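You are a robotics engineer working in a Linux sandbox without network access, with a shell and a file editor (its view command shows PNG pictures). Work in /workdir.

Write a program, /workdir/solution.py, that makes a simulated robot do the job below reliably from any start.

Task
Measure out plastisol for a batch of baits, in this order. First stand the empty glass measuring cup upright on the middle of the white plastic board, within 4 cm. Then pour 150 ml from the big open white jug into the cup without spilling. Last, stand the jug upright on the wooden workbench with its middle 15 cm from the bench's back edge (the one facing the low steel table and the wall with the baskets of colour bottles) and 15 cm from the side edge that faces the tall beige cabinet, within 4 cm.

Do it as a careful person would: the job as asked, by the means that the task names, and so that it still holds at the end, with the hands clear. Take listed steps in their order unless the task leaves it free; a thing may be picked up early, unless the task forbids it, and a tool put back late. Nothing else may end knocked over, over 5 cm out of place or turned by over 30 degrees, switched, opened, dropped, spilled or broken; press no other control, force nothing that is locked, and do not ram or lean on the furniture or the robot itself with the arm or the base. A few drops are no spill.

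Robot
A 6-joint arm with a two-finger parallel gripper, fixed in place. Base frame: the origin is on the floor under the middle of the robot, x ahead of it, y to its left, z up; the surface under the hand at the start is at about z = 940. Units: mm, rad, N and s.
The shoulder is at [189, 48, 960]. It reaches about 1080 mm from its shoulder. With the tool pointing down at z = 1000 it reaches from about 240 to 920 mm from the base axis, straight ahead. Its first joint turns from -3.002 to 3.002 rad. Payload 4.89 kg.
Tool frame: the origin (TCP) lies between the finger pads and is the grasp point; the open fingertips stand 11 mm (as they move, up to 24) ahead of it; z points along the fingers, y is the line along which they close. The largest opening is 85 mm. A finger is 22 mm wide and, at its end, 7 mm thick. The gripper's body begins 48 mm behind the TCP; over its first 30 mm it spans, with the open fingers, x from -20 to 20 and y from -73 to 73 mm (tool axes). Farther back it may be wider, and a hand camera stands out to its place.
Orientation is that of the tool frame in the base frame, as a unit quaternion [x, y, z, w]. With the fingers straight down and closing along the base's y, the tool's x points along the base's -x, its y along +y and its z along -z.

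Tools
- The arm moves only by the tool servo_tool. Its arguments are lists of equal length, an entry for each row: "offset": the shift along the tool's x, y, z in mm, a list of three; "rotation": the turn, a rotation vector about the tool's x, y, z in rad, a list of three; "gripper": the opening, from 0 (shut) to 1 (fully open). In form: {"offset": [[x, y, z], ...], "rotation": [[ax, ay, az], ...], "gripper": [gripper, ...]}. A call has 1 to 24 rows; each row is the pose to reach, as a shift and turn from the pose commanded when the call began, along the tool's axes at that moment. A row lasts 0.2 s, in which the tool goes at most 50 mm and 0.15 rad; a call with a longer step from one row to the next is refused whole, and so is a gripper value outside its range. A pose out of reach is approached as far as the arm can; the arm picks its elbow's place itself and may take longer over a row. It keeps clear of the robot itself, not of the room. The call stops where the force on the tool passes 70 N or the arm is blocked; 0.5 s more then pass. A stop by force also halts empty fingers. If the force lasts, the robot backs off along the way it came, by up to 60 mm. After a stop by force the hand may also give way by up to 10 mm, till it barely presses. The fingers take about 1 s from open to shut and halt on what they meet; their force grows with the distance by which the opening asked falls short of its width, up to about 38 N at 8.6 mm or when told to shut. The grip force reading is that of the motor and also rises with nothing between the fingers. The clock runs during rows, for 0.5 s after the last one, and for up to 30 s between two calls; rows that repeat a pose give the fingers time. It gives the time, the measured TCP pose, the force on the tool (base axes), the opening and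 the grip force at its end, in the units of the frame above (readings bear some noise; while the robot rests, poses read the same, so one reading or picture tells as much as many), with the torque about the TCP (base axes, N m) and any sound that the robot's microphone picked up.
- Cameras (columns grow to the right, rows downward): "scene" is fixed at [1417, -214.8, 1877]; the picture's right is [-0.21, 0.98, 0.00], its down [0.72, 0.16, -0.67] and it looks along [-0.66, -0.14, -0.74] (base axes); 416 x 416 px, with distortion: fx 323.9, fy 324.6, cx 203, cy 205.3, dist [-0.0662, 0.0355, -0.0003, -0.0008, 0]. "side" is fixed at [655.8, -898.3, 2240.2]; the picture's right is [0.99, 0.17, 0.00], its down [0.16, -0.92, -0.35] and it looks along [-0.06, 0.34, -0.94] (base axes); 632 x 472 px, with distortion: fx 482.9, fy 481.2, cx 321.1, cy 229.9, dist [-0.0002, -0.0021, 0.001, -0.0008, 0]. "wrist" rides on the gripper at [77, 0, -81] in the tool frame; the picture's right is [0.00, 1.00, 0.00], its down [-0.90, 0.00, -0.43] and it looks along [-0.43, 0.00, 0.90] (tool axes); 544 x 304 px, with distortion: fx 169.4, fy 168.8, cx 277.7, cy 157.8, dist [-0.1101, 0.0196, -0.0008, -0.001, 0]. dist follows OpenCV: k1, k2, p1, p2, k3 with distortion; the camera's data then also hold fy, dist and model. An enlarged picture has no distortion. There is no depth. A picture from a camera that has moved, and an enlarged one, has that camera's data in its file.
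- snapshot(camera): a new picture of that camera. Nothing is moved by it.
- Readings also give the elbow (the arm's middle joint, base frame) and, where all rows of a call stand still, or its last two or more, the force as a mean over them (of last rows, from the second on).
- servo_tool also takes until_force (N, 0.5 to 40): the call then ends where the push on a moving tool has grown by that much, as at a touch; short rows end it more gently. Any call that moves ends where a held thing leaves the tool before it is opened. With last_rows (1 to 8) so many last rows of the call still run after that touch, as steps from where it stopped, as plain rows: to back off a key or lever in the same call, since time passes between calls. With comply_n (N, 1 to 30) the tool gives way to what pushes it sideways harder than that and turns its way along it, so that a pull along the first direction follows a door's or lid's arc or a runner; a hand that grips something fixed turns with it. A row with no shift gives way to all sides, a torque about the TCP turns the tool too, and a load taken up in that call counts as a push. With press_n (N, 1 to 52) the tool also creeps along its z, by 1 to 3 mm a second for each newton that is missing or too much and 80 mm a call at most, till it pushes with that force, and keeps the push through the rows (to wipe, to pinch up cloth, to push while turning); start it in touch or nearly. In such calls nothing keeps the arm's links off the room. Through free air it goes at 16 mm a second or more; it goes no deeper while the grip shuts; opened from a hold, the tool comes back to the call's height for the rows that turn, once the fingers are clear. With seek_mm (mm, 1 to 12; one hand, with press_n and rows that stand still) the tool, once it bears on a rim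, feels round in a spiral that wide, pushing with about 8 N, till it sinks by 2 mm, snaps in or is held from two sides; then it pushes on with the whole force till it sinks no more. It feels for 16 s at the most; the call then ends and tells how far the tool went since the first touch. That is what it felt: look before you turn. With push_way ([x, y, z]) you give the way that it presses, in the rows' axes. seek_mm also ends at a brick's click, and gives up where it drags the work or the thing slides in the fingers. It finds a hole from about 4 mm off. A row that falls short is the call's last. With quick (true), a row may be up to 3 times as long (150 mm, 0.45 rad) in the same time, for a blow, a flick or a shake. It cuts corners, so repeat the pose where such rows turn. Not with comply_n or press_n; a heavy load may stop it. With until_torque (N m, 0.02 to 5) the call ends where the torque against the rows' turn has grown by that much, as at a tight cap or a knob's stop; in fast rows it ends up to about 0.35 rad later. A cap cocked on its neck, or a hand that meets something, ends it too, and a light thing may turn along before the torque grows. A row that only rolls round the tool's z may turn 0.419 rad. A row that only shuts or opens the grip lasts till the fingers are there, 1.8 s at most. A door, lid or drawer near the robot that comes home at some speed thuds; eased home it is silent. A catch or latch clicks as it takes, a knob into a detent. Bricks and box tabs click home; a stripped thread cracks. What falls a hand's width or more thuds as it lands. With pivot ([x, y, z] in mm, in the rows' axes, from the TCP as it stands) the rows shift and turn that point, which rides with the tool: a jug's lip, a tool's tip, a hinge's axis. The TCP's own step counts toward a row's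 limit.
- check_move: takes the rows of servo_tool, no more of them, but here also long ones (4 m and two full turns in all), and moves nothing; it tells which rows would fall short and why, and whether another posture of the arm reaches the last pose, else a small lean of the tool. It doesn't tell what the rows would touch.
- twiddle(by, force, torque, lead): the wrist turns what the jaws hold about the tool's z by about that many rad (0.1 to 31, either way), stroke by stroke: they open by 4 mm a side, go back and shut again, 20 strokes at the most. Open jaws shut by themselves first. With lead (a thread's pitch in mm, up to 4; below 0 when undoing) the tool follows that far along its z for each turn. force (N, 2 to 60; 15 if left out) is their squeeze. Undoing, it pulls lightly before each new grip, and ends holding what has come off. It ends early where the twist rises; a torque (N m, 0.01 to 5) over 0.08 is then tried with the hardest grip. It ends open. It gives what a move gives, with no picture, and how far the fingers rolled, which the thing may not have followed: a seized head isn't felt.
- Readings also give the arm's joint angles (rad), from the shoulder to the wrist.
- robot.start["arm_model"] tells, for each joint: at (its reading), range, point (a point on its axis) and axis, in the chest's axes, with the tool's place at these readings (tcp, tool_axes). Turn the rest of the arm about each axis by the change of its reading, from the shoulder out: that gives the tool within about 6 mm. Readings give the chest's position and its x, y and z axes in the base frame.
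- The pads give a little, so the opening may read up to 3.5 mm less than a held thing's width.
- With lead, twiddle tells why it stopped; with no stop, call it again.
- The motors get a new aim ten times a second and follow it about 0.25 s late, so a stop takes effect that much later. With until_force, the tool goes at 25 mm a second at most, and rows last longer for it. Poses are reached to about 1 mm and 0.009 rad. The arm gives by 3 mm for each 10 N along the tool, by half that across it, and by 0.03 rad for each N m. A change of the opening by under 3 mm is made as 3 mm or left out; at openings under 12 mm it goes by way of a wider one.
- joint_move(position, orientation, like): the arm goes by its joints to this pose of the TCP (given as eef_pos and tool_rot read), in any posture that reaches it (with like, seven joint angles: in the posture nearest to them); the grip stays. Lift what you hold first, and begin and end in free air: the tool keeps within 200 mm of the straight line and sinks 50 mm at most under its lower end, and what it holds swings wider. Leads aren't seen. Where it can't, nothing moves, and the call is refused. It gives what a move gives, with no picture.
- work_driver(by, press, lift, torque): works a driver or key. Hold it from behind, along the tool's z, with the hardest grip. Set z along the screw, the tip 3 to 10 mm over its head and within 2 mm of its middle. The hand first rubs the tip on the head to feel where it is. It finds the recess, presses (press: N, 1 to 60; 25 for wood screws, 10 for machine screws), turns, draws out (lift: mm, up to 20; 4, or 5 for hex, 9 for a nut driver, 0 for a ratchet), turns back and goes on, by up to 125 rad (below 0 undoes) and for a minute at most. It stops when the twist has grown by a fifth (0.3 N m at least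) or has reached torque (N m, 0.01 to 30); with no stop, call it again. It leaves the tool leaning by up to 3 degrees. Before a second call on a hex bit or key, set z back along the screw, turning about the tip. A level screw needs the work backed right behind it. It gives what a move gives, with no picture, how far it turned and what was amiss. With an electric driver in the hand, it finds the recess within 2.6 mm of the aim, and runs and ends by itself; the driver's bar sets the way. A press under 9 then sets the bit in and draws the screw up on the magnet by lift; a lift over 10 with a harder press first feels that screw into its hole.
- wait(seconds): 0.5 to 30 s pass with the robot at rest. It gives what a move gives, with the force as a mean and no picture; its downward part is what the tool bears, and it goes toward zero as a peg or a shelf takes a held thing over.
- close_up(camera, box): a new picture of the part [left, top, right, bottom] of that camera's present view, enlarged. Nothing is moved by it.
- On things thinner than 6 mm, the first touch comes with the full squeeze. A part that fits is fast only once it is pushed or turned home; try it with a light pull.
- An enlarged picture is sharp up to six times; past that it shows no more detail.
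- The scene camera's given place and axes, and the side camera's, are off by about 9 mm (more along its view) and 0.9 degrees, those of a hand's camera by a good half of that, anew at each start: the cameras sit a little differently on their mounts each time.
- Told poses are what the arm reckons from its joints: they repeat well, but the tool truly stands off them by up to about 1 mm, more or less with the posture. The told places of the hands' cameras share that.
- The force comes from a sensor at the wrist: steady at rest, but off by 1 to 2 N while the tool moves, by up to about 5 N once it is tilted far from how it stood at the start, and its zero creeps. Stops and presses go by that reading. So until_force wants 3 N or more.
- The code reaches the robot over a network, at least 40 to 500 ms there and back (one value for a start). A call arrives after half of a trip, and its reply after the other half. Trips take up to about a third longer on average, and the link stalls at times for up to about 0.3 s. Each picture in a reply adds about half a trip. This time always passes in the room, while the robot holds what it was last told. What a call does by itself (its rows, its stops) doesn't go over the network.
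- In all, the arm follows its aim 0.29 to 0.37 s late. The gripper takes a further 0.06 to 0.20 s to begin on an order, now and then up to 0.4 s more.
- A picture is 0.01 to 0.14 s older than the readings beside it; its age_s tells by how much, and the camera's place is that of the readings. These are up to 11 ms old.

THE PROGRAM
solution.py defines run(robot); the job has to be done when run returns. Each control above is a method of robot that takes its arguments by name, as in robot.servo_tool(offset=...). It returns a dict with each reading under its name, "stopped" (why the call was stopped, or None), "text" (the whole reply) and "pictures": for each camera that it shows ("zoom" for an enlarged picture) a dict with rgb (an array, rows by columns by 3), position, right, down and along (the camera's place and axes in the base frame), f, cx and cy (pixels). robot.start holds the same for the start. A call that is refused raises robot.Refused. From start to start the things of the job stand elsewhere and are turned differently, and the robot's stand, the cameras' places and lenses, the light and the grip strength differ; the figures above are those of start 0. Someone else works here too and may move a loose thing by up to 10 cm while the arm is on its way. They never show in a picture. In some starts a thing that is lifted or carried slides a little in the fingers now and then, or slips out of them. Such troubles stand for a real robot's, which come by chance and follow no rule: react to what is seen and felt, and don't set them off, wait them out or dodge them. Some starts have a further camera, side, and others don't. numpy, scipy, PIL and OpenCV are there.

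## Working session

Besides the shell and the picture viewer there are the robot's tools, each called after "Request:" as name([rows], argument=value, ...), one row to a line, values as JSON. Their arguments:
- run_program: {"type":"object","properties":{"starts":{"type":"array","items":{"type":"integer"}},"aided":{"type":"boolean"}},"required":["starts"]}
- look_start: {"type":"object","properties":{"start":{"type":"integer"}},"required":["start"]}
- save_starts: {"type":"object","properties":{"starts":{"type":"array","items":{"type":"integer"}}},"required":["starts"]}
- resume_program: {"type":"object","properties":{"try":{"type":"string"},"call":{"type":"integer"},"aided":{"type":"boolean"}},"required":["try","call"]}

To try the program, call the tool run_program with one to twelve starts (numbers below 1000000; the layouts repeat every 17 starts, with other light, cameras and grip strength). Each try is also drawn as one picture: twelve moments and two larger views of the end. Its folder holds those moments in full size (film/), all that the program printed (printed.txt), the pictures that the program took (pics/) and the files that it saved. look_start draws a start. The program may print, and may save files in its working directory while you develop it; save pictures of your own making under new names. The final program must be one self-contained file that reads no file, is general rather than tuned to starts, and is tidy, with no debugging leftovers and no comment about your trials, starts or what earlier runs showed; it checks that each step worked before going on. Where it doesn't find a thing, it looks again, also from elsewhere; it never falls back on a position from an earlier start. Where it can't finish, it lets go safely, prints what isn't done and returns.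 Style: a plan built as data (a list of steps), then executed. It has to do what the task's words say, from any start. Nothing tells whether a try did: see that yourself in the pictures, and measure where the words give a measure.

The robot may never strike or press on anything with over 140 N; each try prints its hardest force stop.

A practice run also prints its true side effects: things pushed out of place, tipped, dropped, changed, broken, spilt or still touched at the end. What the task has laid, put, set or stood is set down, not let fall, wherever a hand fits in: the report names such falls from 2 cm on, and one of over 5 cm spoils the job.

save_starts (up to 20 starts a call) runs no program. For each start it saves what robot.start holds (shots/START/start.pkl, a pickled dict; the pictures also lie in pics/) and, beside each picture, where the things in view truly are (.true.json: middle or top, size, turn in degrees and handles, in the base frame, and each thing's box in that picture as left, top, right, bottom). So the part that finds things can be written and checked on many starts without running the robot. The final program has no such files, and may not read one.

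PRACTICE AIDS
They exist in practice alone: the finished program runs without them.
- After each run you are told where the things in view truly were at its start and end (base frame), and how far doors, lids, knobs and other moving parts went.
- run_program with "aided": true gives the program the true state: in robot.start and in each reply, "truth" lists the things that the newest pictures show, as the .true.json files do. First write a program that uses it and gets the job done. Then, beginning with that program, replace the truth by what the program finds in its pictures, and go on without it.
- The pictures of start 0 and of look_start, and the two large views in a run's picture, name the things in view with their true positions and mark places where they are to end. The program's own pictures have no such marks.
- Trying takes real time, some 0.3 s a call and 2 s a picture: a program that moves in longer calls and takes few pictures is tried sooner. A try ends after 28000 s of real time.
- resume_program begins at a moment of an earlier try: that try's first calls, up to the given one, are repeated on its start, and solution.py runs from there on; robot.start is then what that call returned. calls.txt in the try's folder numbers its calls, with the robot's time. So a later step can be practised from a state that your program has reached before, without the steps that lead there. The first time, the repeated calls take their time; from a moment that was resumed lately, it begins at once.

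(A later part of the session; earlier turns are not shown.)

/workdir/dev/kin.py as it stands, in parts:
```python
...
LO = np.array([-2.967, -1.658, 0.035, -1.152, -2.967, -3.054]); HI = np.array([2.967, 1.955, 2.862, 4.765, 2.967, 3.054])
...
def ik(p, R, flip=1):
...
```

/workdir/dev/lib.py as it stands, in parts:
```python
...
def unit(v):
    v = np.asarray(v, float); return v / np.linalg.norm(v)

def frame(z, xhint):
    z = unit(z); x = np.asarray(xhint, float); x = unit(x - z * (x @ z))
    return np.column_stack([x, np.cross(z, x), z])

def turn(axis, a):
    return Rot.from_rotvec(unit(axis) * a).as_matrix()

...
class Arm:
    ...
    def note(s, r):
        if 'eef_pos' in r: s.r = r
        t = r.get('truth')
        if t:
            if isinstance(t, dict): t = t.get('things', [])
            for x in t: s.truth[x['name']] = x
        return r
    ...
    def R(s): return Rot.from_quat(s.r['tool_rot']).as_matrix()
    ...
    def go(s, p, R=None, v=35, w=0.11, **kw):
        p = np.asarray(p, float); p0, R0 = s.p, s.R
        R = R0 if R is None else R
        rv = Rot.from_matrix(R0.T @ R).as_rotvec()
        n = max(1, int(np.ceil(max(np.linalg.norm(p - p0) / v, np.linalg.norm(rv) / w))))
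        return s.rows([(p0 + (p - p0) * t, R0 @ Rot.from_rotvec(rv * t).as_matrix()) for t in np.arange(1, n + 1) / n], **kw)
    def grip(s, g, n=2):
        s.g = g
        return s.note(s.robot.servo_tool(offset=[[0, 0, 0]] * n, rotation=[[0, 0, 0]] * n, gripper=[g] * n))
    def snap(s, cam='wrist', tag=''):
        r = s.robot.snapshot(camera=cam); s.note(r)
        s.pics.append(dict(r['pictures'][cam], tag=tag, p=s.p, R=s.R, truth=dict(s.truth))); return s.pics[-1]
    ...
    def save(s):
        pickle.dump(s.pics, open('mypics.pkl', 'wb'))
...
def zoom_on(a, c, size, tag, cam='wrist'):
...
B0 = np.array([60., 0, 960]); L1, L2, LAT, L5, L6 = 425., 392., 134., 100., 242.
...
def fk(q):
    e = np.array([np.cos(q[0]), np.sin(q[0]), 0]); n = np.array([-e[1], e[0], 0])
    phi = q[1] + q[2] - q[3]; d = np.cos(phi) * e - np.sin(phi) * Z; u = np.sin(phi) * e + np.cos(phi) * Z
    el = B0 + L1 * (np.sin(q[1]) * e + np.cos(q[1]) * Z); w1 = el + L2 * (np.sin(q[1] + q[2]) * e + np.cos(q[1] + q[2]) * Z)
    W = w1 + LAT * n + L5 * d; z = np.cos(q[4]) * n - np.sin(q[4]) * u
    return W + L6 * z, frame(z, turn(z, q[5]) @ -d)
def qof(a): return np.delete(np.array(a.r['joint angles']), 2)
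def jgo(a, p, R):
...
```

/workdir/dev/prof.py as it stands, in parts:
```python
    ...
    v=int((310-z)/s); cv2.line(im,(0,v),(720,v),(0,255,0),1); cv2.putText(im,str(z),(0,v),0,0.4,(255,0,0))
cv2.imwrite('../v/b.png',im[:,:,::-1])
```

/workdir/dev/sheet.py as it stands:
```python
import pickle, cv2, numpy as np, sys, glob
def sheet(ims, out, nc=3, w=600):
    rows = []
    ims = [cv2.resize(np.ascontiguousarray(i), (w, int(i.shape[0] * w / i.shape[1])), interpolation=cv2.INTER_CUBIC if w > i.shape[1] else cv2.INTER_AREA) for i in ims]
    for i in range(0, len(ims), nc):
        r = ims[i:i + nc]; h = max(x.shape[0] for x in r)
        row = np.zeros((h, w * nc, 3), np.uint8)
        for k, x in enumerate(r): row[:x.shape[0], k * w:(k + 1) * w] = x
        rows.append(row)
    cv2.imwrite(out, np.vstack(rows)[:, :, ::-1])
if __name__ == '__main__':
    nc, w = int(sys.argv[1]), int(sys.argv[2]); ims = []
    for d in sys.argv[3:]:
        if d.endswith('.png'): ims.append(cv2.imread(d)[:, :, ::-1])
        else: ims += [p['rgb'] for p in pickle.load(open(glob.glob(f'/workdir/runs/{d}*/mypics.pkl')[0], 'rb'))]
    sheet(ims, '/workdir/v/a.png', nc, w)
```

View /workdir/v/b.png

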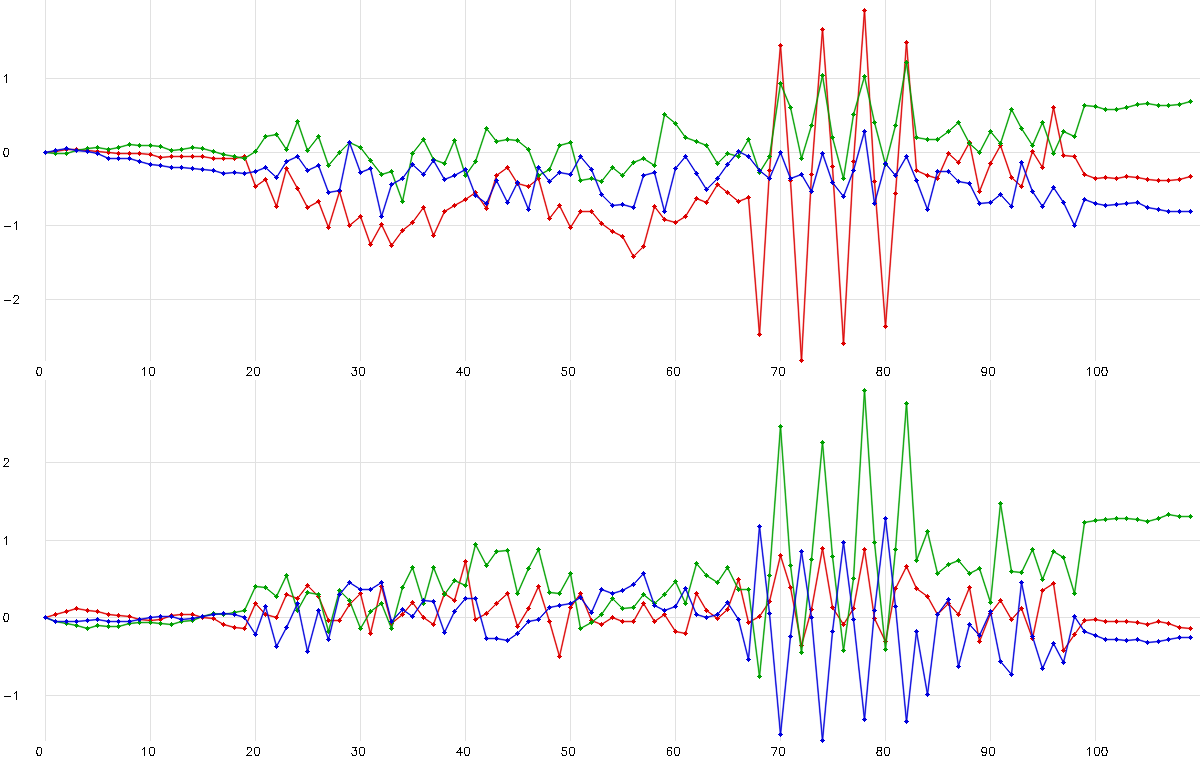

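```bash
cd /workdir; python3 -c "
import pickle
for s in range(20): print(s,pickle.load(open(f'shots/{s}/start.pkl','rb'))['joint angles'])
"
cat > dev/e5.py <<'E'
import re, time
def run(robot):
    a = Arm(robot); rng = np.random.default_rng(1); log = []
    def chk(P):
        p0, R0 = a.p, a.R
        return robot.check_move(offset=[(R0.T @ (p - p0)).tolist() for p, R in P],
                rotation=[Rot.from_matrix(R0.T @ R).as_rotvec().tolist() for p, R in P], gripper=[1] * len(P))['text']
    q0 = qof(a); t0 = time.time()
    for i in range(500):
        q = np.array([-0.7, rng.uniform(-0.7, 0.7), rng.uniform(0.5, 2.4), 0, np.sign(q0[4]) * rng.uniform(0.9, 2.2), q0[5]])
        q[3] = q0[3] - q0[1] - q0[2] + q[1] + q[2] + rng.uniform(-0.5, 0.7)
        if fk(q)[0][2] < 1000: continue
        Q = [q0 + (q - q0) * t for t in np.linspace(0, 1, 7)[1:]] + [q + [-0.1 * k, 0, 0, 0, 0, 0] for k in range(1, 19)]
        try: log.append((np.array(Q), chk([fk(x) for x in Q])))
        except robot.Refused as e: pass
    print(len(log), time.time() - t0)
    pickle.dump(log, open('log.pkl', 'wb'))
E
cat dev/lib.py dev/e5.py > solution.py
```

```text
0 [-1.215, -0.096, 0.0, 1.225, 1.129, 1.571, -1.216]
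1 [-1.496, -0.274, 0.0, 1.358, 1.084, 1.571, -1.494]
2 [-1.861, 0.171, 0.0, 1.072, 1.243, 1.571, -1.859]
3 [-0.311, -0.187, 0.0, 1.426, 1.241, 1.571, -0.311]
4 [-1.827, 0.086, 0.0, 1.169, 1.257, 1.571, -1.827]
5 [-1.517, -0.12, 0.0, 1.372, 1.251, 1.571, -1.518]
6 [-0.871, -0.272, 0.0, 1.223, 0.953, 1.573, -0.867]
7 [-1.538, -0.271, 0.0, 1.361, 1.091, 1.571, -1.538]
8 [-0.552, -0.291, 0.0, 1.255, 0.965, 1.571, -0.552]
9 [-1.874, 0.173, 0.0, 1.068, 1.243, 1.571, -1.876]
10 [-0.536, -0.164, 0.0, 1.164, 1.0, 1.571, -0.536]
11 [-1.621, 0.134, 0.0, 1.115, 1.25, 1.569, -1.621]
12 [-1.086, -0.281, 0.0, 1.279, 1.0, 1.571, -1.087]
13 [-0.745, -0.269, 0.0, 1.208, 0.939, 1.571, -0.745]
14 [-1.841, 0.168, 0.0, 1.075, 1.243, 1.571, -1.841]
15 [-1.614, -0.087, 0.0, 1.342, 1.255, 1.571, -1.614]
16 [-1.279, -0.155, 0.0, 1.403, 1.257, 1.578, -1.279]
17 [-1.072, -0.08, 0.0, 1.25, 1.168, 1.571, -1.072]
18 [-1.25, -0.192, 0.0, 1.063, 0.871, 1.571, -1.25]
19 [-1.487, -0.08, 0.0, 1.335, 1.257, 1.573, -1.487]
```

Request:
run_program(starts=[6], aided=true)

```text
start 6: the program ran to its end; ended at 66 s after 387 calls; force stops 0; side effects: none; picture: runs/008_start6/film.png
truly, at the start (base frame, mm): measuring cup middle [320.0, -500.0, 998.0], turned 0.0 degrees; white board top [730.0, -372.0, 950.0], turned 0.0 degrees; plastisol jug middle [407.0, -336.0, 1084.0], turned 3.0 degrees; workbench top top [720.0, -630.0, 940.0], turned 0.0 degrees
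truly, at the end (base frame, mm): measuring cup middle [320.0, -500.0, 998.0], turned 0.0 degrees; white board top [730.0, -372.0, 950.0], turned 0.0 degrees; plastisol jug middle [407.0, -336.0, 1084.0], turned 3.0 degrees; workbench top top [720.0, -630.0, 940.0], turned 0.0 degrees
387 247.22758603096008
```

```bash
cd /workdir/dev; cat > an8.py <<'E'
from lib import *; from plot import *; import re, collections
L=pickle.load(open('../runs/008_start6/log.pkl','rb'))
c=collections.Counter(); D=[]
for Q,t in L:
    m=re.search(r'\(row (\d+): ([^;]*); short by ([\d.]+) mm and ([\d.]+)',t)
    if not m: c[t[:50]]+=1; D.append((Q[-1],-2.5)); continue
    k=int(m[1])-1; c[m[2],k>=6]+=1
    if k>=6 and 'body' in m[2]: D.append((Q[k],Q[k][0]+float(m[4])))
    elif k<6 and c[m[2],False]<8: print(m[2],Q[k].round(2))
print(c)
im=np.full((800,1100,3),255,np.uint8)
for q,l in D: cv2.putText(im,'%.2f'%-l,(int((q[1]+.72)*730),int((q[2]-.45)*400)),0,.38,(int(255*(-l-1)/1.5),0,int(255-255*(-l-1)/1.5)))
cv2.imwrite('../v/b.png',im)
pickle.dump(D,open('lim.pkl','wb'))
E
python3 an8.py
```

```text
the arm would meet the robot's body [-0.7  -0.4   0.76 -0.14  2.18 -0.87]
Counter({("the arm would meet the robot's body", True): 349, 'every row is in reach': 37, ("the arm would meet the robot's body", False): 1})
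```

View /workdir/v/b.png

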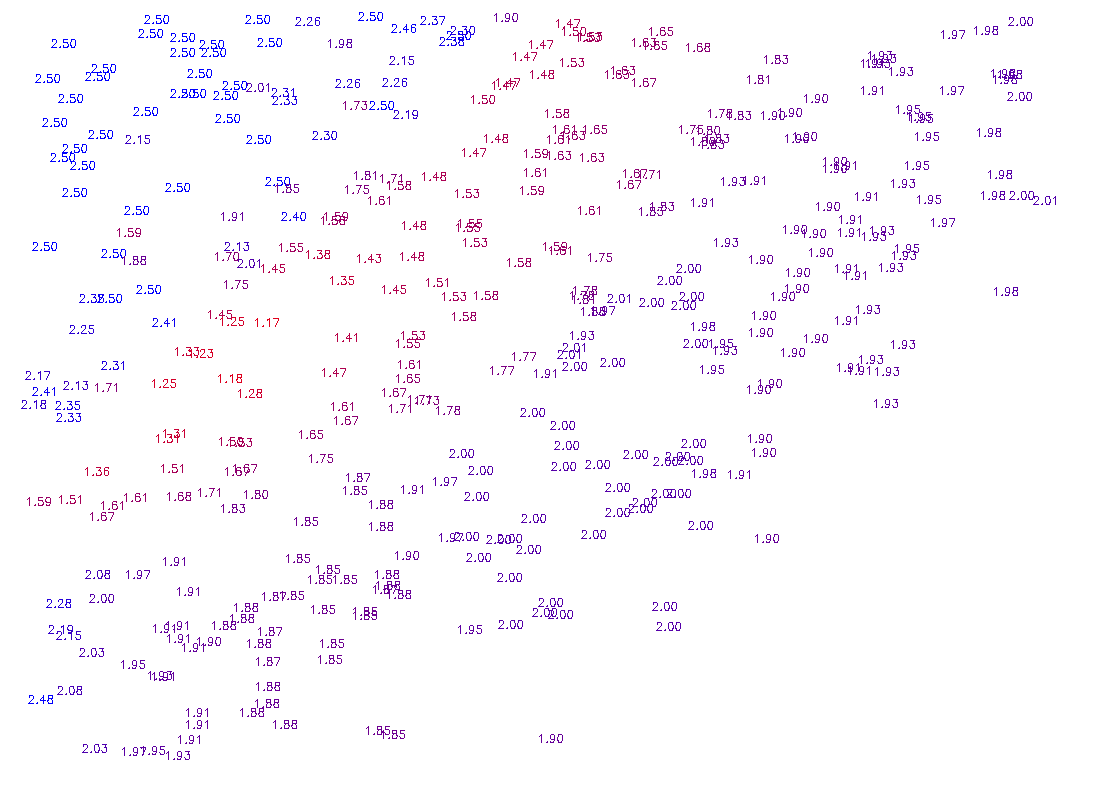

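```bash
cd /workdir/dev; cat > fit8.py <<'E'
from lib import *
from scipy.optimize import least_squares
np.set_printoptions(precision=2,suppress=True,linewidth=150)
D=pickle.load(open('lim.pkl','rb'))
def pts(q):
    e = np.array([np.cos(q[0]), np.sin(q[0]), 0]); n = np.array([-e[1], e[0], 0])
    phi = q[1] + q[2] - q[3]; d = np.cos(phi) * e - np.sin(phi) * Z
    el = B0 + L1 * (np.sin(q[1]) * e + np.cos(q[1]) * Z); w1 = el + L2 * (np.sin(q[1] + q[2]) * e + np.cos(q[1] + q[2]) * Z)
    return np.array([el+(w1-el)*t for t in np.linspace(0,1,11)]+[w1-25*n])
H=np.array([pts(np.r_[l,q[1:]]) for q,l in D if l>-2.2])
F=np.array([pts(np.r_[x,q[1:]]) for q,l in D for x in np.arange(max(l,-2.2)+.05,-0.9,.15)])
def cl(P,x):
    r=np.array([x[0]]*3+[42]*6+[x[1]]*2+[x[2]])
    pole=np.hypot(P[...,0]-x[3],P[...,1]-x[4]); pole=np.hypot(pole,np.maximum(P[...,2]-1550,0))-x[5]
    Q=np.abs((P-x[6:9])@turn([0,1,0],x[12]))-x[9:12]
    box=np.linalg.norm(np.maximum(Q,0),axis=-1)+np.minimum(Q.max(-1),0)
    return (np.minimum(pole,box)-r).min(-1)
x0=np.array([60,45,42,-100,-130,45,-90,-130,1600,80,100,50,0.4])
f=lambda x:np.r_[cl(H,x),np.minimum(cl(F,x),0),(x-x0)*0.05]
s=least_squares(f,x0,loss='soft_l1',f_scale=4);print(s.x,np.percentile(cl(H,s.x),[0,2,10,50,90,98,100]),cl(F,s.x).min())
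for k in range(20):
    q=np.delete(pickle.load(open(f'../shots/{k}/start.pkl','rb'))['joint angles'],2);print(k,cl(pts(q),s.x).round(),end='; ')
E
python3 fit8.py
```

```text
[  55.85   63.78   37.42 -103.36 -165.06   41.47  -73.23 -154.35 1573.72   48.67   96.79   82.5    -0.66] [-25.27 -13.88  -6.74   0.38  13.19  35.22 173.66] -28.273727516722133
0 74.0; 1 -5.0; 2 10.0; 3 82.0; 4 9.0; 5 18.0; 6 53.0; 7 -13.0; 8 63.0; 9 8.0; 10 76.0; 11 47.0; 12 50.0; 13 56.0; 14 13.0; 15 9.0; 16 67.0; 17 83.0; 18 33.0; 19 33.0; 
```

```bash
cd /workdir/dev; cat >> fit8.py <<'E'
print()
def cl2(P,x):
    P=P.copy(); P[...,-1,:]=P[...,-2,:]+(P[...,-1,:]-P[...,-2,:])*x[13]/25
    return cl(P,x)
H=np.array([pts(np.r_[l,q[1:]]) for q,l in D if l>-2.05]); QQ=[np.r_[l,q[1:]] for q,l in D if l>-2.05]
best=None; rng=np.random.default_rng(0)
x0=np.array([58,42,42,-100,-160,42,-90,-160,1600,70,100,50,0.4,30])
for i in range(12):
    f=lambda x:np.r_[cl2(H,x),np.minimum(cl2(F,x),0),(x-x0)*0.05]
    s=least_squares(f,x0+rng.normal(size=14)*[0,0,0,5,5,0,20,20,30,15,15,15,.4,15],loss='soft_l1',f_scale=4)
    if best is None or s.cost<best.cost: best=s
s=best;r=cl2(H,s.x)
print(s.x,np.percentile(r,[0,2,10,50,90,98,100]),cl2(F,s.x).min())
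for i in np.argsort(-abs(r))[:8]: print(QQ[i],r[i],H[i][-2])
E
python3 fit8.py | tail -9
```

```text
[  44.54   43.63   31.52 -119.97 -147.39   70.15  -30.48 -142.88 1417.01  133.58  303.62  -41.36   -3.11   21.5 ] [-12.56  -8.79  -7.96   1.4    9.4   20.67  21.7 ] -3.1029052624237323
[-1.85 -0.24  1.99  1.84  1.13 -0.87] 21.698708241817727 [ -18.04 -274.27 1303.21]
[-1.85 -0.24  2.    1.81  1.29 -0.87] 21.656391691062638 [ -17.91 -273.81 1299.4 ]
[-1.85 -0.33  1.86  1.94  2.15 -0.87] 21.058613101523967 [  -9.44 -244.07 1379.35]
[-1.85 -0.27  1.91  2.08  2.1  -0.87] 20.99614231414985 [ -16.43 -268.61 1341.91]
[-1.85 -0.22  2.29  2.65  1.64 -0.87] 20.863744911543634 [  -8.93 -242.28 1188.55]
[-1.85 -0.29  2.11  2.2   1.06 -0.87] 20.82611829556639 [ -11.01 -249.56 1269.98]
[-1.85 -0.2   2.3   2.77  1.96 -0.87] 20.67255629405868 [  -9.78 -245.23 1180.11]
[-1.85 -0.3   1.98  1.39  0.93 -0.87] 20.659596326708268 [ -12.65 -255.33 1320.85]
```

```bash
cd /workdir/dev; cat > fit9.py <<'E'
from lib import *
from scipy.optimize import least_squares
np.set_printoptions(precision=2,suppress=True,linewidth=170)
D=pickle.load(open('lim.pkl','rb'))
def geo(q):
    e = np.array([np.cos(q[0]), np.sin(q[0]), 0]); n = np.array([-e[1], e[0], 0])
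    el = B0 + L1 * (np.sin(q[1]) * e + np.cos(q[1]) * Z); w1 = el + L2 * (np.sin(q[1] + q[2]) * e + np.cos(q[1] + q[2]) * Z)
    return np.array([el,w1,n])
QQ=[np.r_[l,q[1:]] for q,l in D if l>-2.02]
H=np.array([geo(q) for q in QQ]); F=np.array([geo(np.r_[x,q[1:]]) for q,l in D for x in np.arange(max(l,-2.05)+.05,-0.9,.2)])
T=np.linspace(0,1,21)[None,:,None]
def cl(G,x):
    P=np.concatenate([G[:,:1]+(G[:,1:2]-G[:,:1])*T, G[:,1:2]-G[:,2:]*x[0]],1)
    r=np.r_[np.interp(T.ravel(),[0,.25,.5,.75,1],x[1:6]),x[6]]
    pole=np.hypot(P[...,0]-x[7],P[...,1]-x[8]); pole=np.hypot(pole,np.maximum(P[...,2]-1550,0))-30
    Q=np.abs((P-x[9:12])@Rot.from_euler('yz',x[15:17]).as_matrix())-x[12:15]
    box=np.linalg.norm(np.maximum(Q,0),axis=-1)+np.minimum(Q.max(-1),0)
    return (np.minimum(pole,box)-r).min(-1)
x0=np.array([30,65,60,55,55,55,55,-100,-160,-80,-160,1600,70,100,50,0.4,0])
best=None; rng=np.random.default_rng(0)
for i in range(16):
    f=lambda x:np.r_[cl(H,x),np.minimum(cl(F,x),0),(x-x0)*0.05]
    s=least_squares(f,x0+rng.normal(size=17)*[15,0,0,0,0,0,0,5,5,20,20,30,15,15,15,.4,.3],loss='soft_l1',f_scale=4,max_nfev=60)
    if best is None or s.cost<best.cost: best=s
s=best;r=cl(H,s.x)
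print(s.x,np.percentile(r,[0,2,10,50,90,98,100]),cl(F,s.x).min())
for i in np.argsort(-abs(r))[:5]: print(QQ[i],r[i],H[i][1])
print([int(cl(geo(np.delete(pickle.load(open(f'../shots/{k}/start.pkl','rb'))['joint angles'],2))[None],s.x)[0]) for k in range(20)])
E
python3 fit9.py
```

```text
[  30.    238.85  229.28  230.9   237.11  227.93   55.   -240.58  -46.34  -75.87  -30.8  1485.23   92.13  112.84 -228.67    8.55  -10.86] [-8.46 -7.47 -5.5   1.16  7.25 11.41 17.01] -5.617538365334923
[-2.01 -0.38  0.68  0.7   2.08 -0.87] 17.005521651349113 [  79.22   40.59 1729.1 ]
[-1.85 -0.24  1.99  1.84  1.13 -0.87] 12.781517021293496 [ -18.04 -274.27 1303.21]
[-1.85 -0.24  2.    1.81  1.29 -0.87] 12.762395830877892 [ -17.91 -273.81 1299.4 ]
[-1.85 -0.27  1.91  2.08  2.1  -0.87] 12.239582413555297 [ -16.43 -268.61 1341.91]
[-1.85 -0.2   2.3   2.77  1.96 -0.87] 11.812436062144059 [  -9.78 -245.23 1180.11]
[8, 0, 2, -32, -1, 5, -5, 0, -43, 3, -14, -1, 2, -18, 2, 4, 2, 12, 4, 8]
```

```bash
cd /workdir/dev; python3 - <<'E'
exec(open('fit9.py').read().split('def cl')[0])
def cl(G,x):
    P=G[:,:1]+(G[:,1:2]-G[:,:1])*T
    pole=np.hypot(P[...,0]-x[0],P[...,1]-x[1]); pole=np.hypot(pole,np.maximum(P[...,2]-1500,0))-x[2]
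    Q=np.abs(P-x[3:6])-x[7:10]
    return np.minimum(pole,np.linalg.norm(np.maximum(Q,0),axis=-1)-x[6]-x[10]*(T[...,0]>.99)).min(-1)
x0=np.array([-100,-160,100,-80,-160,1580,120,30,30,10,20])
f=lambda x:np.r_[cl(H,x),np.minimum(cl(F,x),0),(x-x0)*0.3]
s=least_squares(f,x0,loss='soft_l1',f_scale=15);r=cl(H,s.x)
print(s.x,np.percentile(r,[0,2,10,50,90,98,100]),cl(F,s.x).min())
for i in np.argsort(-abs(r))[:12]: print(QQ[i],r[i].round(),H[i][1])
print([int(cl(geo(np.delete(pickle.load(open(f'../shots/{k}/start.pkl','rb'))['joint angles'],2))[None],s.x)[0]) for k in range(20)])
E
```

```text
[-162.56  -97.35  174.03  -74.69  -69.91 1514.5    98.64   35.31   48.     25.41   -8.54] [-18.27 -11.26 -11.08   3.03   9.27  15.39  78.53] -15.242631133949018
[-2.01 -0.38  0.68  0.7   2.08 -0.87] 79.0 [  79.22   40.59 1729.1 ]
[-1.59 -0.56  1.04  0.77  2.14 -0.87] 58.0 [  61.11   45.83 1667.37]
[-1.88 -0.56  1.11  0.97  1.89 -0.87] 49.0 [  65.15   15.97 1653.96]
[-1.98 -0.27  0.57  0.7   2.13 -0.87] 45.0 [  60.36    0.83 1744.34]
[-1.91 -0.42  1.    1.2   2.05 -0.87] 22.0 [  45.88  -39.64 1675.71]
[-1.9  -0.04  0.5   1.    1.79 -0.87] -18.0 [  10.68 -146.76 1735.91]
[-1.81  0.3   0.66  0.5   0.97 -0.87] 18.0 [ -47.29 -434.29 1590.5 ]
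[-1.83  0.32  0.61  1.18  1.56 -0.87] 16.0 [ -55.51 -435.62 1595.85]
[-2.01  0.11  1.21  1.45  1.05 -0.87] -14.0 [-122.6  -385.67 1480.55]
[-2.01  0.04  1.35  1.87  1.65 -0.87] -14.0 [-112.55 -364.43 1456.21]
[-2.01  0.05  1.33  1.48  1.68 -0.87] -14.0 [-113.52 -366.48 1459.72]
[-1.85 -0.29  2.11  2.2   1.06 -0.87] 14.0 [ -11.01 -249.56 1269.98]
[33, 8, 4, 16, -3, 18, 9, 4, 2, 2, 19, 25, 12, 6, 5, 8, 34, 37, 10, 23]
```

```bash
cd /workdir/dev; cat >> kin.py <<'E'
def clearance(q):
    e = np.array([np.cos(q[0]), np.sin(q[0]), 0])
    el = B0 + L1 * (np.sin(q[1]) * e + np.cos(q[1]) * Z); w1 = el + L2 * (np.sin(q[1] + q[2]) * e + np.cos(q[1] + q[2]) * Z)
    P = el + (w1 - el) * np.linspace(0, 1, 15)[:, None]
    pole = np.hypot(np.hypot(P[:, 0] + 163, P[:, 1] + 97), np.maximum(P[:, 2] - 1500, 0)) - 174
    head = np.linalg.norm(np.maximum(np.abs(P - [-75, -70, 1515]) - [35, 48, 25], 0), axis=1) - 99
    return min(pole.min(), head.min())
E
cat base.py kin.py > lib.py; cat > surv.py <<'E'
from lib import *; import json,glob
def truth(s):
    t={}
    for f in glob.glob(f'/workdir/shots/{s}/pics/*.true.json'):
        for x in json.load(open(f))['things']: t[x['name']]=x
    return t
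def ok(p,R,flip=1):
    q=ik(p,R,flip)
    return q is not None and (q>LO+.05).all() and (q<HI-.05).all() and q[2]>.3 and .3<abs(q[4])<2.84 and clearance(q)>0
def grasp(al,cam):
    al=np.radians(al); z=np.array([np.cos(al),0,-np.sin(al)]); x=np.array([np.sin(al),0,np.cos(al)])*cam
    return np.array([-58,0,248.]),frame(z,x)
if __name__=='__main__':
  for s in range(17):
    t=truth(s); T=t['plastisol jug']; Rj=turn(Z,np.radians(T['yaw'])); J=np.r_[T['centre'][:2],940]
    o=''
    for cam in (1,-1):
        for al in range(0,111,10):
            g,G=grasp(al,cam); p=J+Rj@g;R=Rj@G
            o+='#' if ok(p,R) and ok(p-45*R[:,2],R) and ok(p+30*Z,R) else '.'
        o+=' '
    print(s,T['yaw'],o)
  for B in ([680,-322],[780,-422]):
    for cam in (1,-1):
      for al in (30,45,60,75,90):
        o=''
        for az in range(-180,180,10):
            good=True
            for th in (90,105,120):
                Rj=turn(Z,np.radians(az))@turn([0,1,0],np.radians(th)); J=np.r_[B,1090]-Rj@[19,0,288]
                g,G=grasp(al,cam); good&=ok(J+Rj@g,Rj@G)
            o+='#' if good else '.'
        print(B,cam,al,o)
E
python3 surv.py
```

```text
0 4.0 .........### .........### 
1 -15.0 ...######### ...######### 
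2 7.0 ...######### ...######### 
3 7.0 ############ .########### 
4 -77.0 ..########## ############ 
5 -93.0 .########### ############ 
6 3.0 ..########## ..########## 
7 17.0 ........#### ........#### 
8 12.0 ..########## ..########## 
9 165.0 ############ ..########## 
10 4.0 ..########## ..########## 
11 -82.0 .########### ############ 
12 -2.0 ......###### ......###### 
13 -98.0 ....######## ....######## 
14 -10.0 .........### .........### 
15 83.0 ...######### ...######### 
16 -94.0 .########### ############ 
[680, -322] 1 30 ########...............#############
[680, -322] 1 45 ###.####...............##.##########
[680, -322] 1 60 ##.........................#########
[680, -322] 1 75 ##.........................#########
[680, -322] 1 90 #..........................#########
[680, -322] -1 30 ########...............#########..##
[680, -322] -1 45 ###.####...............##.#####....#
[680, -322] -1 60 .....##.............................
[680, -322] -1 75 .....##.............................
[680, -322] -1 90 ......#.............................
[780, -422] 1 30 ####......................##########
[780, -422] 1 45 ###.......................##########
[780, -422] 1 60 ##.........................#########
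[780, -422] 1 75 ##.........................#########
[780, -422] 1 90 ##..........................########
[780, -422] -1 30 ####......................#####...##
[780, -422] -1 45 ###.......................####.....#
[780, -422] -1 60 ....................................
[780, -422] -1 75 ....................................
[780, -422] -1 90 ....................................
```

```bash
cd /workdir; cat > dev/e6.py <<'E'
def hv(a): return np.array([np.cos(a), np.sin(a), 0])
def run(robot):
    a = Arm(robot); log = []
    def rep(tag, s=1, name='plastisol jug', pr=True):
        r = a.note(robot.wait(seconds=s)); T = a.truth[name]
        log.append((tag, r['time'], a.p, a.R, r['mean force'], r['wrist_torque'], qof(a), dict(a.truth), r['text']))
        if pr: print(tag, r['time'], r['mean force'], r['wrist_torque'], r['opening'], T['centre'], T['tilt'], T['yaw'])
    cup = 'measuring cup'
    T = a.truth[cup]; cy = np.radians(T['yaw']); C = np.r_[T['centre'][:2], 1056] + 12 * hv(cy)
    B = np.array(a.truth['white board']['top'])
    def rimpose(C, b):
        o = hv(b); z = unit(-Z - 0.09 * o); R = frame(z, np.cross(o, Z))
        return C + 52 * o + 12 * z, R
    a.go([a.p[0], a.p[1], max(a.p[2], 1290)])
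    p, R = rimpose(C, cy - np.radians(110))
    a.g = 0.45
    jgo(a, [p[0], p[1], 1290], R); a.go(p - 40 * R[:, 2], R); a.go(p, R, v=10); rep('at', name=cup); a.grip(0); rep('shut', name=cup)
    a.go(p + 50 * Z, R, v=10); rep('up', name=cup); a.snap()
    p2, R2 = rimpose(B + 116 * Z, np.radians(-180))
    a.go(p + [250, 0, 50], R); jgo(a, p2 + 30 * Z, R2); rep('over', name=cup)
    a.go(p2 - 5 * Z, R2, v=4, until_force=5); rep('down', name=cup); a.grip(0.4); a.go(a.p - 60 * a.R[:, 2]); rep('off', name=cup)
    T = a.truth[cup]; cy = np.radians(T['yaw']); C = np.r_[T['centre'][:2], 1066] + 12 * hv(cy)
    T = a.truth['plastisol jug']; yaw = np.radians(T['yaw']); J = np.r_[T['centre'][:2], 940] + 2 * hv(yaw)
    al = np.radians(38); G = frame([np.cos(al), 0, -np.sin(al)], Z); g = np.array([-56.5, 0, 238]) - 10 * G[:, 2]
    Rj = turn(Z, yaw); p, R = J + Rj @ g, Rj @ G
    a.g = 0.6
    jgo(a, [560, -340, 1300], a.R); jgo(a, p - 50 * R[:, 2] + 90 * Z, R); a.go(p - 50 * R[:, 2], R); rep('pre'); a.snap()
    a.go(p, R, v=10); rep('at'); a.grip(0); rep('shut'); a.go(p + 40 * Z, R, v=10); rep('up'); a.snap()
    def lip(L, az, th):
        Rj = turn(Z, np.radians(az)) @ turn([0, 1, 0], np.radians(th))
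        return np.asarray(L) + Rj @ (g - [19, 0, 288]), Rj @ G
    AZ = 130
    for L, az, th in [([500, -380, 1290], 30, 0), ([560, -420, 1290], 90, 10), ([620, -420, 1260], 110, 50), (C + [0, 0, 110], AZ, 80)]:
        jgo(a, *lip(L, az, th)); rep('th%d' % th)
    L = C + 20 * Z - 10 * hv(np.radians(AZ))
    a.go(*lip(L + 20 * Z, AZ, 88), v=10, w=0.03); rep('th88'); a.snap()
    F = []
    for th in np.arange(90, 122, 2.):
        a.go(*lip(L + max(0, 100 - th) * Z, AZ, th), w=0.02)
        for k in range(8): rep('p%.1f' % th, 0.5 if k < 5 else 2, pr=False)
        F.append(log[-1][4][2]); print(th, a.truth['plastisol jug']['tilt'], [l[4][2] for l in log[-8:]])
        if th > 99 and th % 4 == 0: zoom_on(a, C, 80, th); zoom_on(a, C - 40 * Z, 130, th, 'scene')
    a.go(*lip(L + 20 * Z, AZ, 88), w=0.04); rep('back'); print(a.truth[cup])
    a.save(); pickle.dump(log, open('log.pkl', 'wb'))
E
cat dev/lib.py dev/e6.py > solution.py
```

```text
(no output)
```

Request:
run_program(starts=[6], aided=true)

```text
start 6: the program ran to its end; ended at 320 s after 197 calls; force stops 0; side effects: jug tipped; jug is still touched; picture: runs/009_start6/film.png
truly, at the start (base frame, mm): measuring cup middle [320.0, -500.0, 998.0], turned 0.0 degrees; white board top [730.0, -372.0, 950.0], turned 0.0 degrees; plastisol jug middle [407.0, -336.0, 1084.0], turned 3.0 degrees; workbench top top [720.0, -630.0, 940.0], turned 0.0 degrees
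truly, at the end (base frame, mm): measuring cup middle [765.0, -301.0, 1009.0], turned -7.0 degrees; white board top [730.0, -372.0, 950.0], turned 0.0 degrees; plastisol jug middle [761.0, -459.0, 1087.0], turned 164.0 degrees; workbench top top [720.0, -630.0, 940.0], turned 0.0 degrees; plastic board middle [730.0, -372.0, 945.0], turned 0.0 degrees; olive grub middle [724.0, -638.0, 949.0], turned 3.0 degrees; mould top middle [910.0, -625.0, 963.0], turned -18.0 degrees; olive grub middle [724.0, -657.0, 949.0], turned 0.0 degrees; olive grub middle [658.0, -643.0, 949.0], turned 3.0 degrees; grub mould middle [910.0, -625.0, 954.0], turned -18.0 degrees; olive grub middle [724.0, -677.0, 949.0], turned 3.0 degrees; olive grub middle [656.0, -662.0, 949.0], turned 2.0 degrees; olive grub middle [723.0, -697.0, 949.0], turned 1.0 degrees; olive grub middle [657.0, -682.0, 949.0], turned 4.0 degrees; olive grub middle [723.0, -716.0, 949.0], turned 4.0 degrees; lime stonefly middle [560.0, -645.0, 948.0]
0.03]
opening: 50.8
gripper_force: 0.1
joint angles: [-1.639, -0.225, 0.0, 1.45, 0.958, 0.848, 1.063]
elbow: [73.1, 94.0, 1374.0]
out of reach, approached as far as the arm can: row 13 (row 13: the arm would meet the robot's body; short by 6.0 mm and 0.07 rad)
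joints allow a turn about the tool's z of: [1.92, -4.014]
chest position: [-0.0, 0.1, 960.0]
chest axes: [[1.0, 0.0, 0.0], [0.0, 1.0, 0.0], [0.0, 0.0, 1.0]]
pre 41.6 [1.04, 0.99, 0.07] [-0.03, 0.1, -0.09] 50.8 [407.0, -336.0, 1084.0] 0 3.0
at 45.4 [0.64, 0.47, -0.26] [0.02, 0.06, -0.02] 50.8 [407.0, -336.0, 1084.0] 0 3.0
shut 49.1 [0.6, 0.29, -0.16] [-0.02, 0.09, -0.17] 16.7 [407.0, -336.0, 1084.0] 0 3.0
up 52.4 [1.27, 0.67, -5.66] [0.01, 0.43, -0.06] 16.7 [407.0, -336.0, 1123.0] 1 3.0
th0 56.1 [1.59, 1.24, -5.83] [-0.22, 0.37, -0.05] 16.7 [481.0, -391.0, 1145.0] 1 30.0
no ik
th10 57.7 [1.58, 1.22, -5.84] [-0.18, 0.36, -0.02] 16.7 [481.0, -391.0, 1145.0] 1 30.0
no ik
th50 59.5 [1.58, 1.27, -5.87] [-0.17, 0.4, -0.03] 16.7 [481.0, -391.0, 1145.0] 1 30.0
th80 66.0 [-0.66, -1.7, -4.06] [0.11, -0.1, 0.05] 18.4 [737.0, -455.0, 1143.0] 36 167.0
th88 69.9 [-0.89, -0.45, 11.31] [0.0, 0.03, 0.15] 18.4 [742.0, -462.0, 1092.0] 42 168.0
90.0 51 [8.92, 8.85, 8.81, 8.79, 8.77, 8.75, 8.68, 8.58]
92.0 52 [5.59, 5.51, 5.51, 5.46, 5.43, 5.4, 5.34, 5.28]
94.0 54 [-0.12, -0.26, -0.28, -0.25, -0.25, -0.21, -0.19, -0.19]
96.0 53 [-1.73, -1.33, -1.29, -1.33, -1.38, -1.45, -1.48, -1.48]
98.0 53 [-3.36, -3.28, -3.25, -3.23, -3.2, -3.15, -3.12, -3.04]
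100.0 54 [-2.14, -2.04, -2.07, -2.06, -2.05, -2.07, -1.97, -1.93]
102.0 54 [-1.39, -1.22, -1.21, -1.27, -1.29, -1.61, -1.82, -1.78]
104.0 54 [-1.23, -0.94, -1.03, -1.15, -1.21, -1.3, -1.34, -1.34]
106.0 54 [-3.3, -3.16, -3.14, -3.19, -3.15, -3.15, -3.08, -3.06]
108.0 54 [-2.51, -2.46, -2.48, -2.5, -2.47, -2.45, -2.43, -2.38]
110.0 54 [-2.81, -2.47, -2.44, -2.5, -2.54, -2.54, -2.52, -2.51]
112.0 55 [-3.08, -3.03, -3.07, -3.07, -3.08, -3.05, -3.05, -3.02]
114.0 55 [-2.96, -2.81, -2.86, -2.9, -2.93, -2.95, -2.93, -2.92]
116.0 55 [-2.58, -2.5, -2.41, -2.34, -2.39, -2.5, -2.65, -2.72]
118.0 56 [-3.75, -3.47, -3.49, -3.35, -3.26, -3.31, -3.35, -3.39]
120.0 57 [-3.28, -3.02, -2.62, -2.62, -2.74, -2.87, -3.01, -3.06]
back 320.3 [-0.88, 3.86, 10.91] [-0.02, -0.1, 0.11] 17.6 [761.0, -459.0, 1087.0] 48 164.0
{'name': 'measuring cup', 'centre': [765.0, -301.0, 1009.0], 'size': [154.0, 111.0, 116.0], 'yaw': -7.0, 'tilt': 0, 'foot_top_z': [951.0, 1067.0], 'handles': [[696.0, -292.0, 1023.0]]}
```

```bash
cd /workdir; head -6 runs/009_start6/printed.txt; python3 dev/sheet.py 3 544 $(ls runs/009_start6/pics/*.png | sed -n '4,9p'); grep -n "" runs/009_start6/calls.txt | sed -n '28,45p'
```

```text
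at 9.9 [0.72, 0.32, 0.6] [-0.06, 0.1, 0.02] 38.3 [320.0, -500.0, 998.0] 0 0.0
shut 13.6 [1.14, 0.25, 2.95] [0.42, 0.01, 0.0] 4.9 [313.0, -502.0, 999.0] 0 6.0
up 17.1 [0.24, 0.3, -5.94] [-0.31, 0.04, 0.0] 4.9 [313.0, -504.0, 1043.0] 4 7.0
over 24.5 [0.23, -0.12, -4.98] [-0.01, 0.27, 0.01] 4.0 [721.0, -354.0, 1031.0] 3 -64.0
STOP stopped in row 8: the force on the tool changed by as much as was asked; the commanded pose now lies on the row's line, as far along as the tool got
down 28.4 [0.42, 0.23, -3.95] [-0.05, 0.18, -0.01] 4.0 [723.0, -354.0, 1011.0] 3 -64.0
28:28 50.7 s servo_tool
29:29 52.4 s wait
30:30 52.5 s snapshot
31:31 54.4 s servo_tool
32:32 56.1 s wait
33:33 57.7 s wait
34:34 59.5 s wait
35:35 64.4 s servo_tool
36:36 66.0 s wait
37:37 68.2 s servo_tool
38:38 69.9 s wait
39:39 70.1 s snapshot
40:40 71.4 s servo_tool
41:41 72.6 s wait
42:42 73.8 s wait
43:43 75.0 s wait
44:44 76.1 s wait
45:45 77.3 s wait
```

View /workdir/v/a.png

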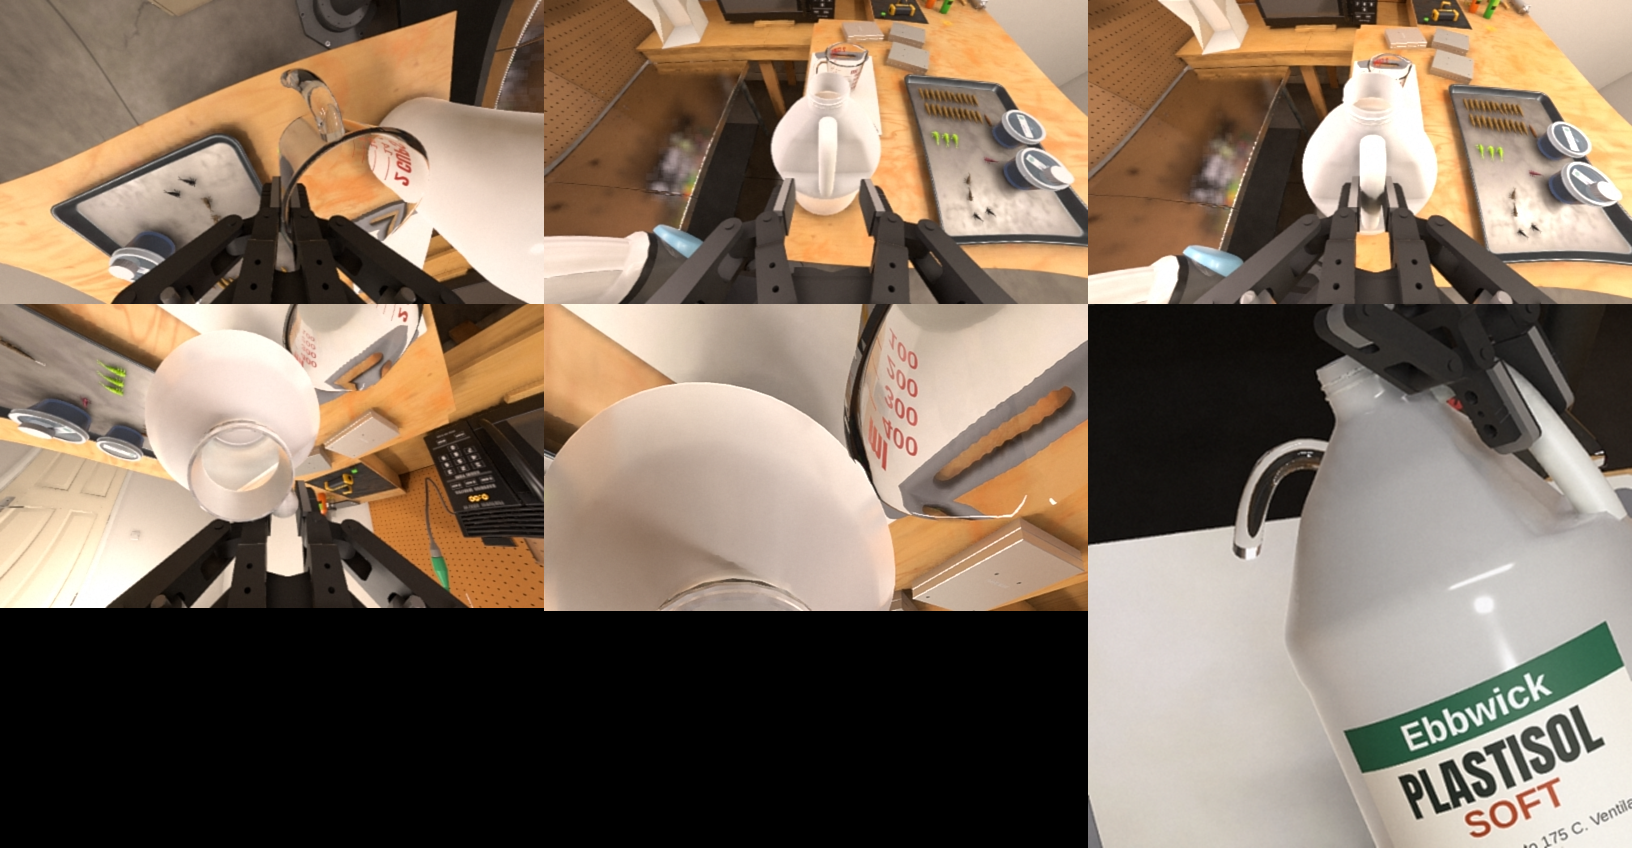

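```bash
cd /workdir; cat > dev/e7.py <<'E'
def hv(a): return np.array([np.cos(a), np.sin(a), 0])
def run(robot):
    a = Arm(robot); a.g = 0
    def rep(tag, s=1, name='plastisol jug', pr=True):
        r = a.note(robot.wait(seconds=s)); T = a.truth[name]
        if pr: print(tag, r['time'], r['mean force'], r['wrist_torque'], r['opening'], r['gripper_force'], T['centre'], T['tilt'], T['yaw'])
    p0, R0 = a.p, a.R; rep('0')
    for th in (20, 40, 50, 60, 70, 80, 85, 90, 60, 0):
        a.go(p0 + [th * 2.2, 0, 0], turn([0, 1, 0], np.radians(th)) @ R0, w=0.04, v=10); rep(th, 3)
E
cat dev/lib.py dev/e7.py > solution.py
```

```text
(no output)
```

Request:
resume_program(try="009_start6", call=30, aided=true)

```text
start 6: the program ran to its end; ended at 120 s after 22 calls; force stops 0; side effects: jug is still touched; picture: runs/010_start6/film.png
truly, at the start (base frame, mm): measuring cup middle [320.0, -500.0, 998.0], turned 0.0 degrees; white board top [730.0, -372.0, 950.0], turned 0.0 degrees; plastisol jug middle [407.0, -336.0, 1084.0], turned 3.0 degrees; workbench top top [720.0, -630.0, 940.0], turned 0.0 degrees
truly, at the end (base frame, mm): measuring cup middle [721.0, -355.0, 1009.0], turned -65.0 degrees; white board top [730.0, -372.0, 950.0], turned 0.0 degrees; plastisol jug middle [386.0, -337.0, 1109.0], turned 3.0 degrees; workbench top top [720.0, -630.0, 940.0], turned 0.0 degrees
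0 54.2 [1.34, 0.73, -5.69] [-0.04, 0.38, -0.07] 16.7 36.9 [406.0, -336.0, 1123.0] 1 3.0
20 60.6 [0.93, -0.06, -5.21] [0.0, 0.14, 0.01] 16.7 36.9 [412.0, -336.0, 1109.0] 21 4.0
40 67.1 [0.91, -0.21, -4.74] [-0.02, -0.15, 0.02] 16.7 36.0 [416.0, -334.0, 1107.0] 40 4.0
50 72.8 [0.36, 0.4, -5.03] [-0.08, -0.4, 0.0] 16.7 37.2 [421.0, -336.0, 1110.0] 48 4.0
60 78.3 [0.13, 0.29, -5.35] [-0.06, -0.5, 0.01] 16.7 36.6 [430.0, -336.0, 1116.0] 55 4.0
70 83.9 [-0.1, 0.24, -5.11] [-0.08, -0.16, 0.01] 16.7 36.9 [494.0, -333.0, 1108.0] 28 3.0
80 89.4 [-1.08, 0.61, -5.35] [-0.11, -0.48, 0.04] 16.7 36.7 [498.0, -333.0, 1111.0] 37 3.0
85 94.5 [-1.39, 0.23, -5.56] [-0.05, -0.56, 0.01] 16.7 37.0 [500.0, -333.0, 1114.0] 42 3.0
90 100.5 [-1.43, 0.78, -5.86] [-0.09, -0.61, 0.04] 16.7 37.1 [500.0, -333.0, 1116.0] 47 3.0
60 108.1 [0.27, 0.41, -5.25] [-0.09, 0.01, 0.02] 16.7 37.0 [494.0, -333.0, 1110.0] 17 2.0
0 119.7 [1.45, 0.74, -5.32] [-0.03, 0.28, -0.09] 16.7 36.9 [386.0, -337.0, 1109.0] 17 3.0
```

```bash
cd /workdir; cat > dev/e7.py <<'E'
def hv(a): return np.array([np.cos(a), np.sin(a), 0])
def run(robot):
    a = Arm(robot); a.g = 0
    def rep(tag, s=1, name='plastisol jug', pr=True):
        r = a.note(robot.wait(seconds=s)); T = a.truth[name]
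        if pr: print(tag, r['mean force'][2], r['wrist_torque'], r['opening'], r['gripper_force'], (a.R.T @ (T['centre'] - a.p)).round(), T['tilt'])
    a.go(a.p + [150, -80, 0])
    p0, R0 = a.p, a.R; rep('0')
    for th in (20, 40, 50, 60, 70, 80, 90, 0):
        a.go(p0, turn([-1, 0, 0], np.radians(th)) @ R0, w=0.04, v=10); rep(th, 3)
E
cat dev/lib.py dev/e7.py > solution.py
```

```text
(no output)
```

Request:
resume_program(try="009_start6", call=30, aided=true)

```text
start 6: the program ran to its end; ended at 110 s after 19 calls; force stops 0; side effects: jug is still touched; picture: runs/011_start6/film.png
truly, at the start (base frame, mm): measuring cup middle [320.0, -500.0, 998.0], turned 0.0 degrees; white board top [730.0, -372.0, 950.0], turned 0.0 degrees; plastisol jug middle [407.0, -336.0, 1084.0], turned 3.0 degrees; workbench top top [720.0, -630.0, 940.0], turned 0.0 degrees
truly, at the end (base frame, mm): measuring cup middle [721.0, -355.0, 1009.0], turned -65.0 degrees; white board top [730.0, -372.0, 950.0], turned 0.0 degrees; plastisol jug middle [531.0, -340.0, 1146.0], turned 82.0 degrees; workbench top top [720.0, -630.0, 940.0], turned 0.0 degrees; lime stonefly middle [560.0, -645.0, 948.0]; plastic board middle [730.0, -372.0, 945.0], turned 0.0 degrees; lime stonefly middle [557.0, -676.0, 948.0]; olive grub middle [658.0, -643.0, 949.0], turned 3.0 degrees; lime stonefly middle [557.0, -704.0, 948.0]; olive grub middle [656.0, -662.0, 949.0], turned 2.0 degrees; brown stonefly middle [434.0, -708.0, 947.0], turned 150.0 degrees; brown stonefly middle [392.0, -700.0, 947.0], turned 170.0 degrees; olive grub middle [657.0, -682.0, 949.0], turned 4.0 degrees; olive grub middle [724.0, -638.0, 949.0], turned 3.0 degrees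; olive grub middle [653.0, -702.0, 949.0], turned 1.0 degrees; olive grub middle [724.0, -657.0, 949.0], turned 0.0 degrees
0 -5.12 [-0.03, 0.39, -0.08] 16.7 36.9 [-42.  -0. 111.] 1
20 -5.24 [0.28, 0.37, -0.05] 16.7 36.7 [-42.  -0. 111.] 20
40 -5.17 [0.58, 0.32, -0.02] 16.7 37.0 [-43.  -2. 111.] 40
50 -5.3 [0.53, 0.21, 0.09] 17.3 36.7 [-39. -36. 107.] 42
60 -5.05 [0.62, 0.22, 0.06] 17.6 36.7 [-43. -55.  97.] 48
70 -5.75 [0.61, 0.09, 0.08] 18.0 36.9 [-39. -69.  89.] 54
80 -5.69 [0.67, 0.15, 0.17] 18.4 36.9 [-31. -79.  82.] 59
90 -6.05 [0.79, 0.21, 0.17] 18.4 36.6 [-31. -80.  82.] 69
0 -5.45 [-0.5, 0.34, -0.05] 18.4 37.0 [-38. -77.  80.] 21
```

```bash
cd /workdir; cat > dev/e8.py <<'E'
def hv(a): return np.array([np.cos(a), np.sin(a), 0])
def run(robot):
    a = Arm(robot)
    def rep(tag, s=1, name='plastisol jug', pr=True):
        r = a.note(robot.wait(seconds=s)); T = a.truth[name]
        if pr: print(tag, r['mean force'][2], r['wrist_torque'], r['opening'], r['gripper_force'], (a.R.T @ (T['centre'] - a.p)).round(), T['tilt'])
    T = a.truth['plastisol jug']; yaw = np.radians(T['yaw']); J = np.r_[T['centre'][:2], 940] + 2 * hv(yaw)
    z = -hv(yaw); R = frame(z, Z); p = J + 273 * Z - 4 * z
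    jgo(a, [520, -200, 1330], a.R); jgo(a, [580, -300, 1300], frame(-Z, hv(2.9))); jgo(a, p - 70 * z + 30 * Z, R); a.go(p - 50 * z, R); rep('pre')
    zoom_on(a, J + 250 * Z, 70, 'pre')
    a.go(p, R, v=10); rep('at'); a.grip(0); rep('shut'); a.go(p + 40 * Z, R, v=10); rep('up'); a.snap()
    p0, R0 = a.p, a.R
    for th in (30, 50, 60, 70, 80, 90, 0):
        a.go(p0, turn(z, -np.radians(th)) @ R0, w=0.04, v=10); rep(th, 3)
        if th == 90: a.snap(); zoom_on(a, a.p, 100, '', 'scene')
    a.save()
E
cat dev/lib.py dev/e8.py > solution.py
```

```text
(no output)
```

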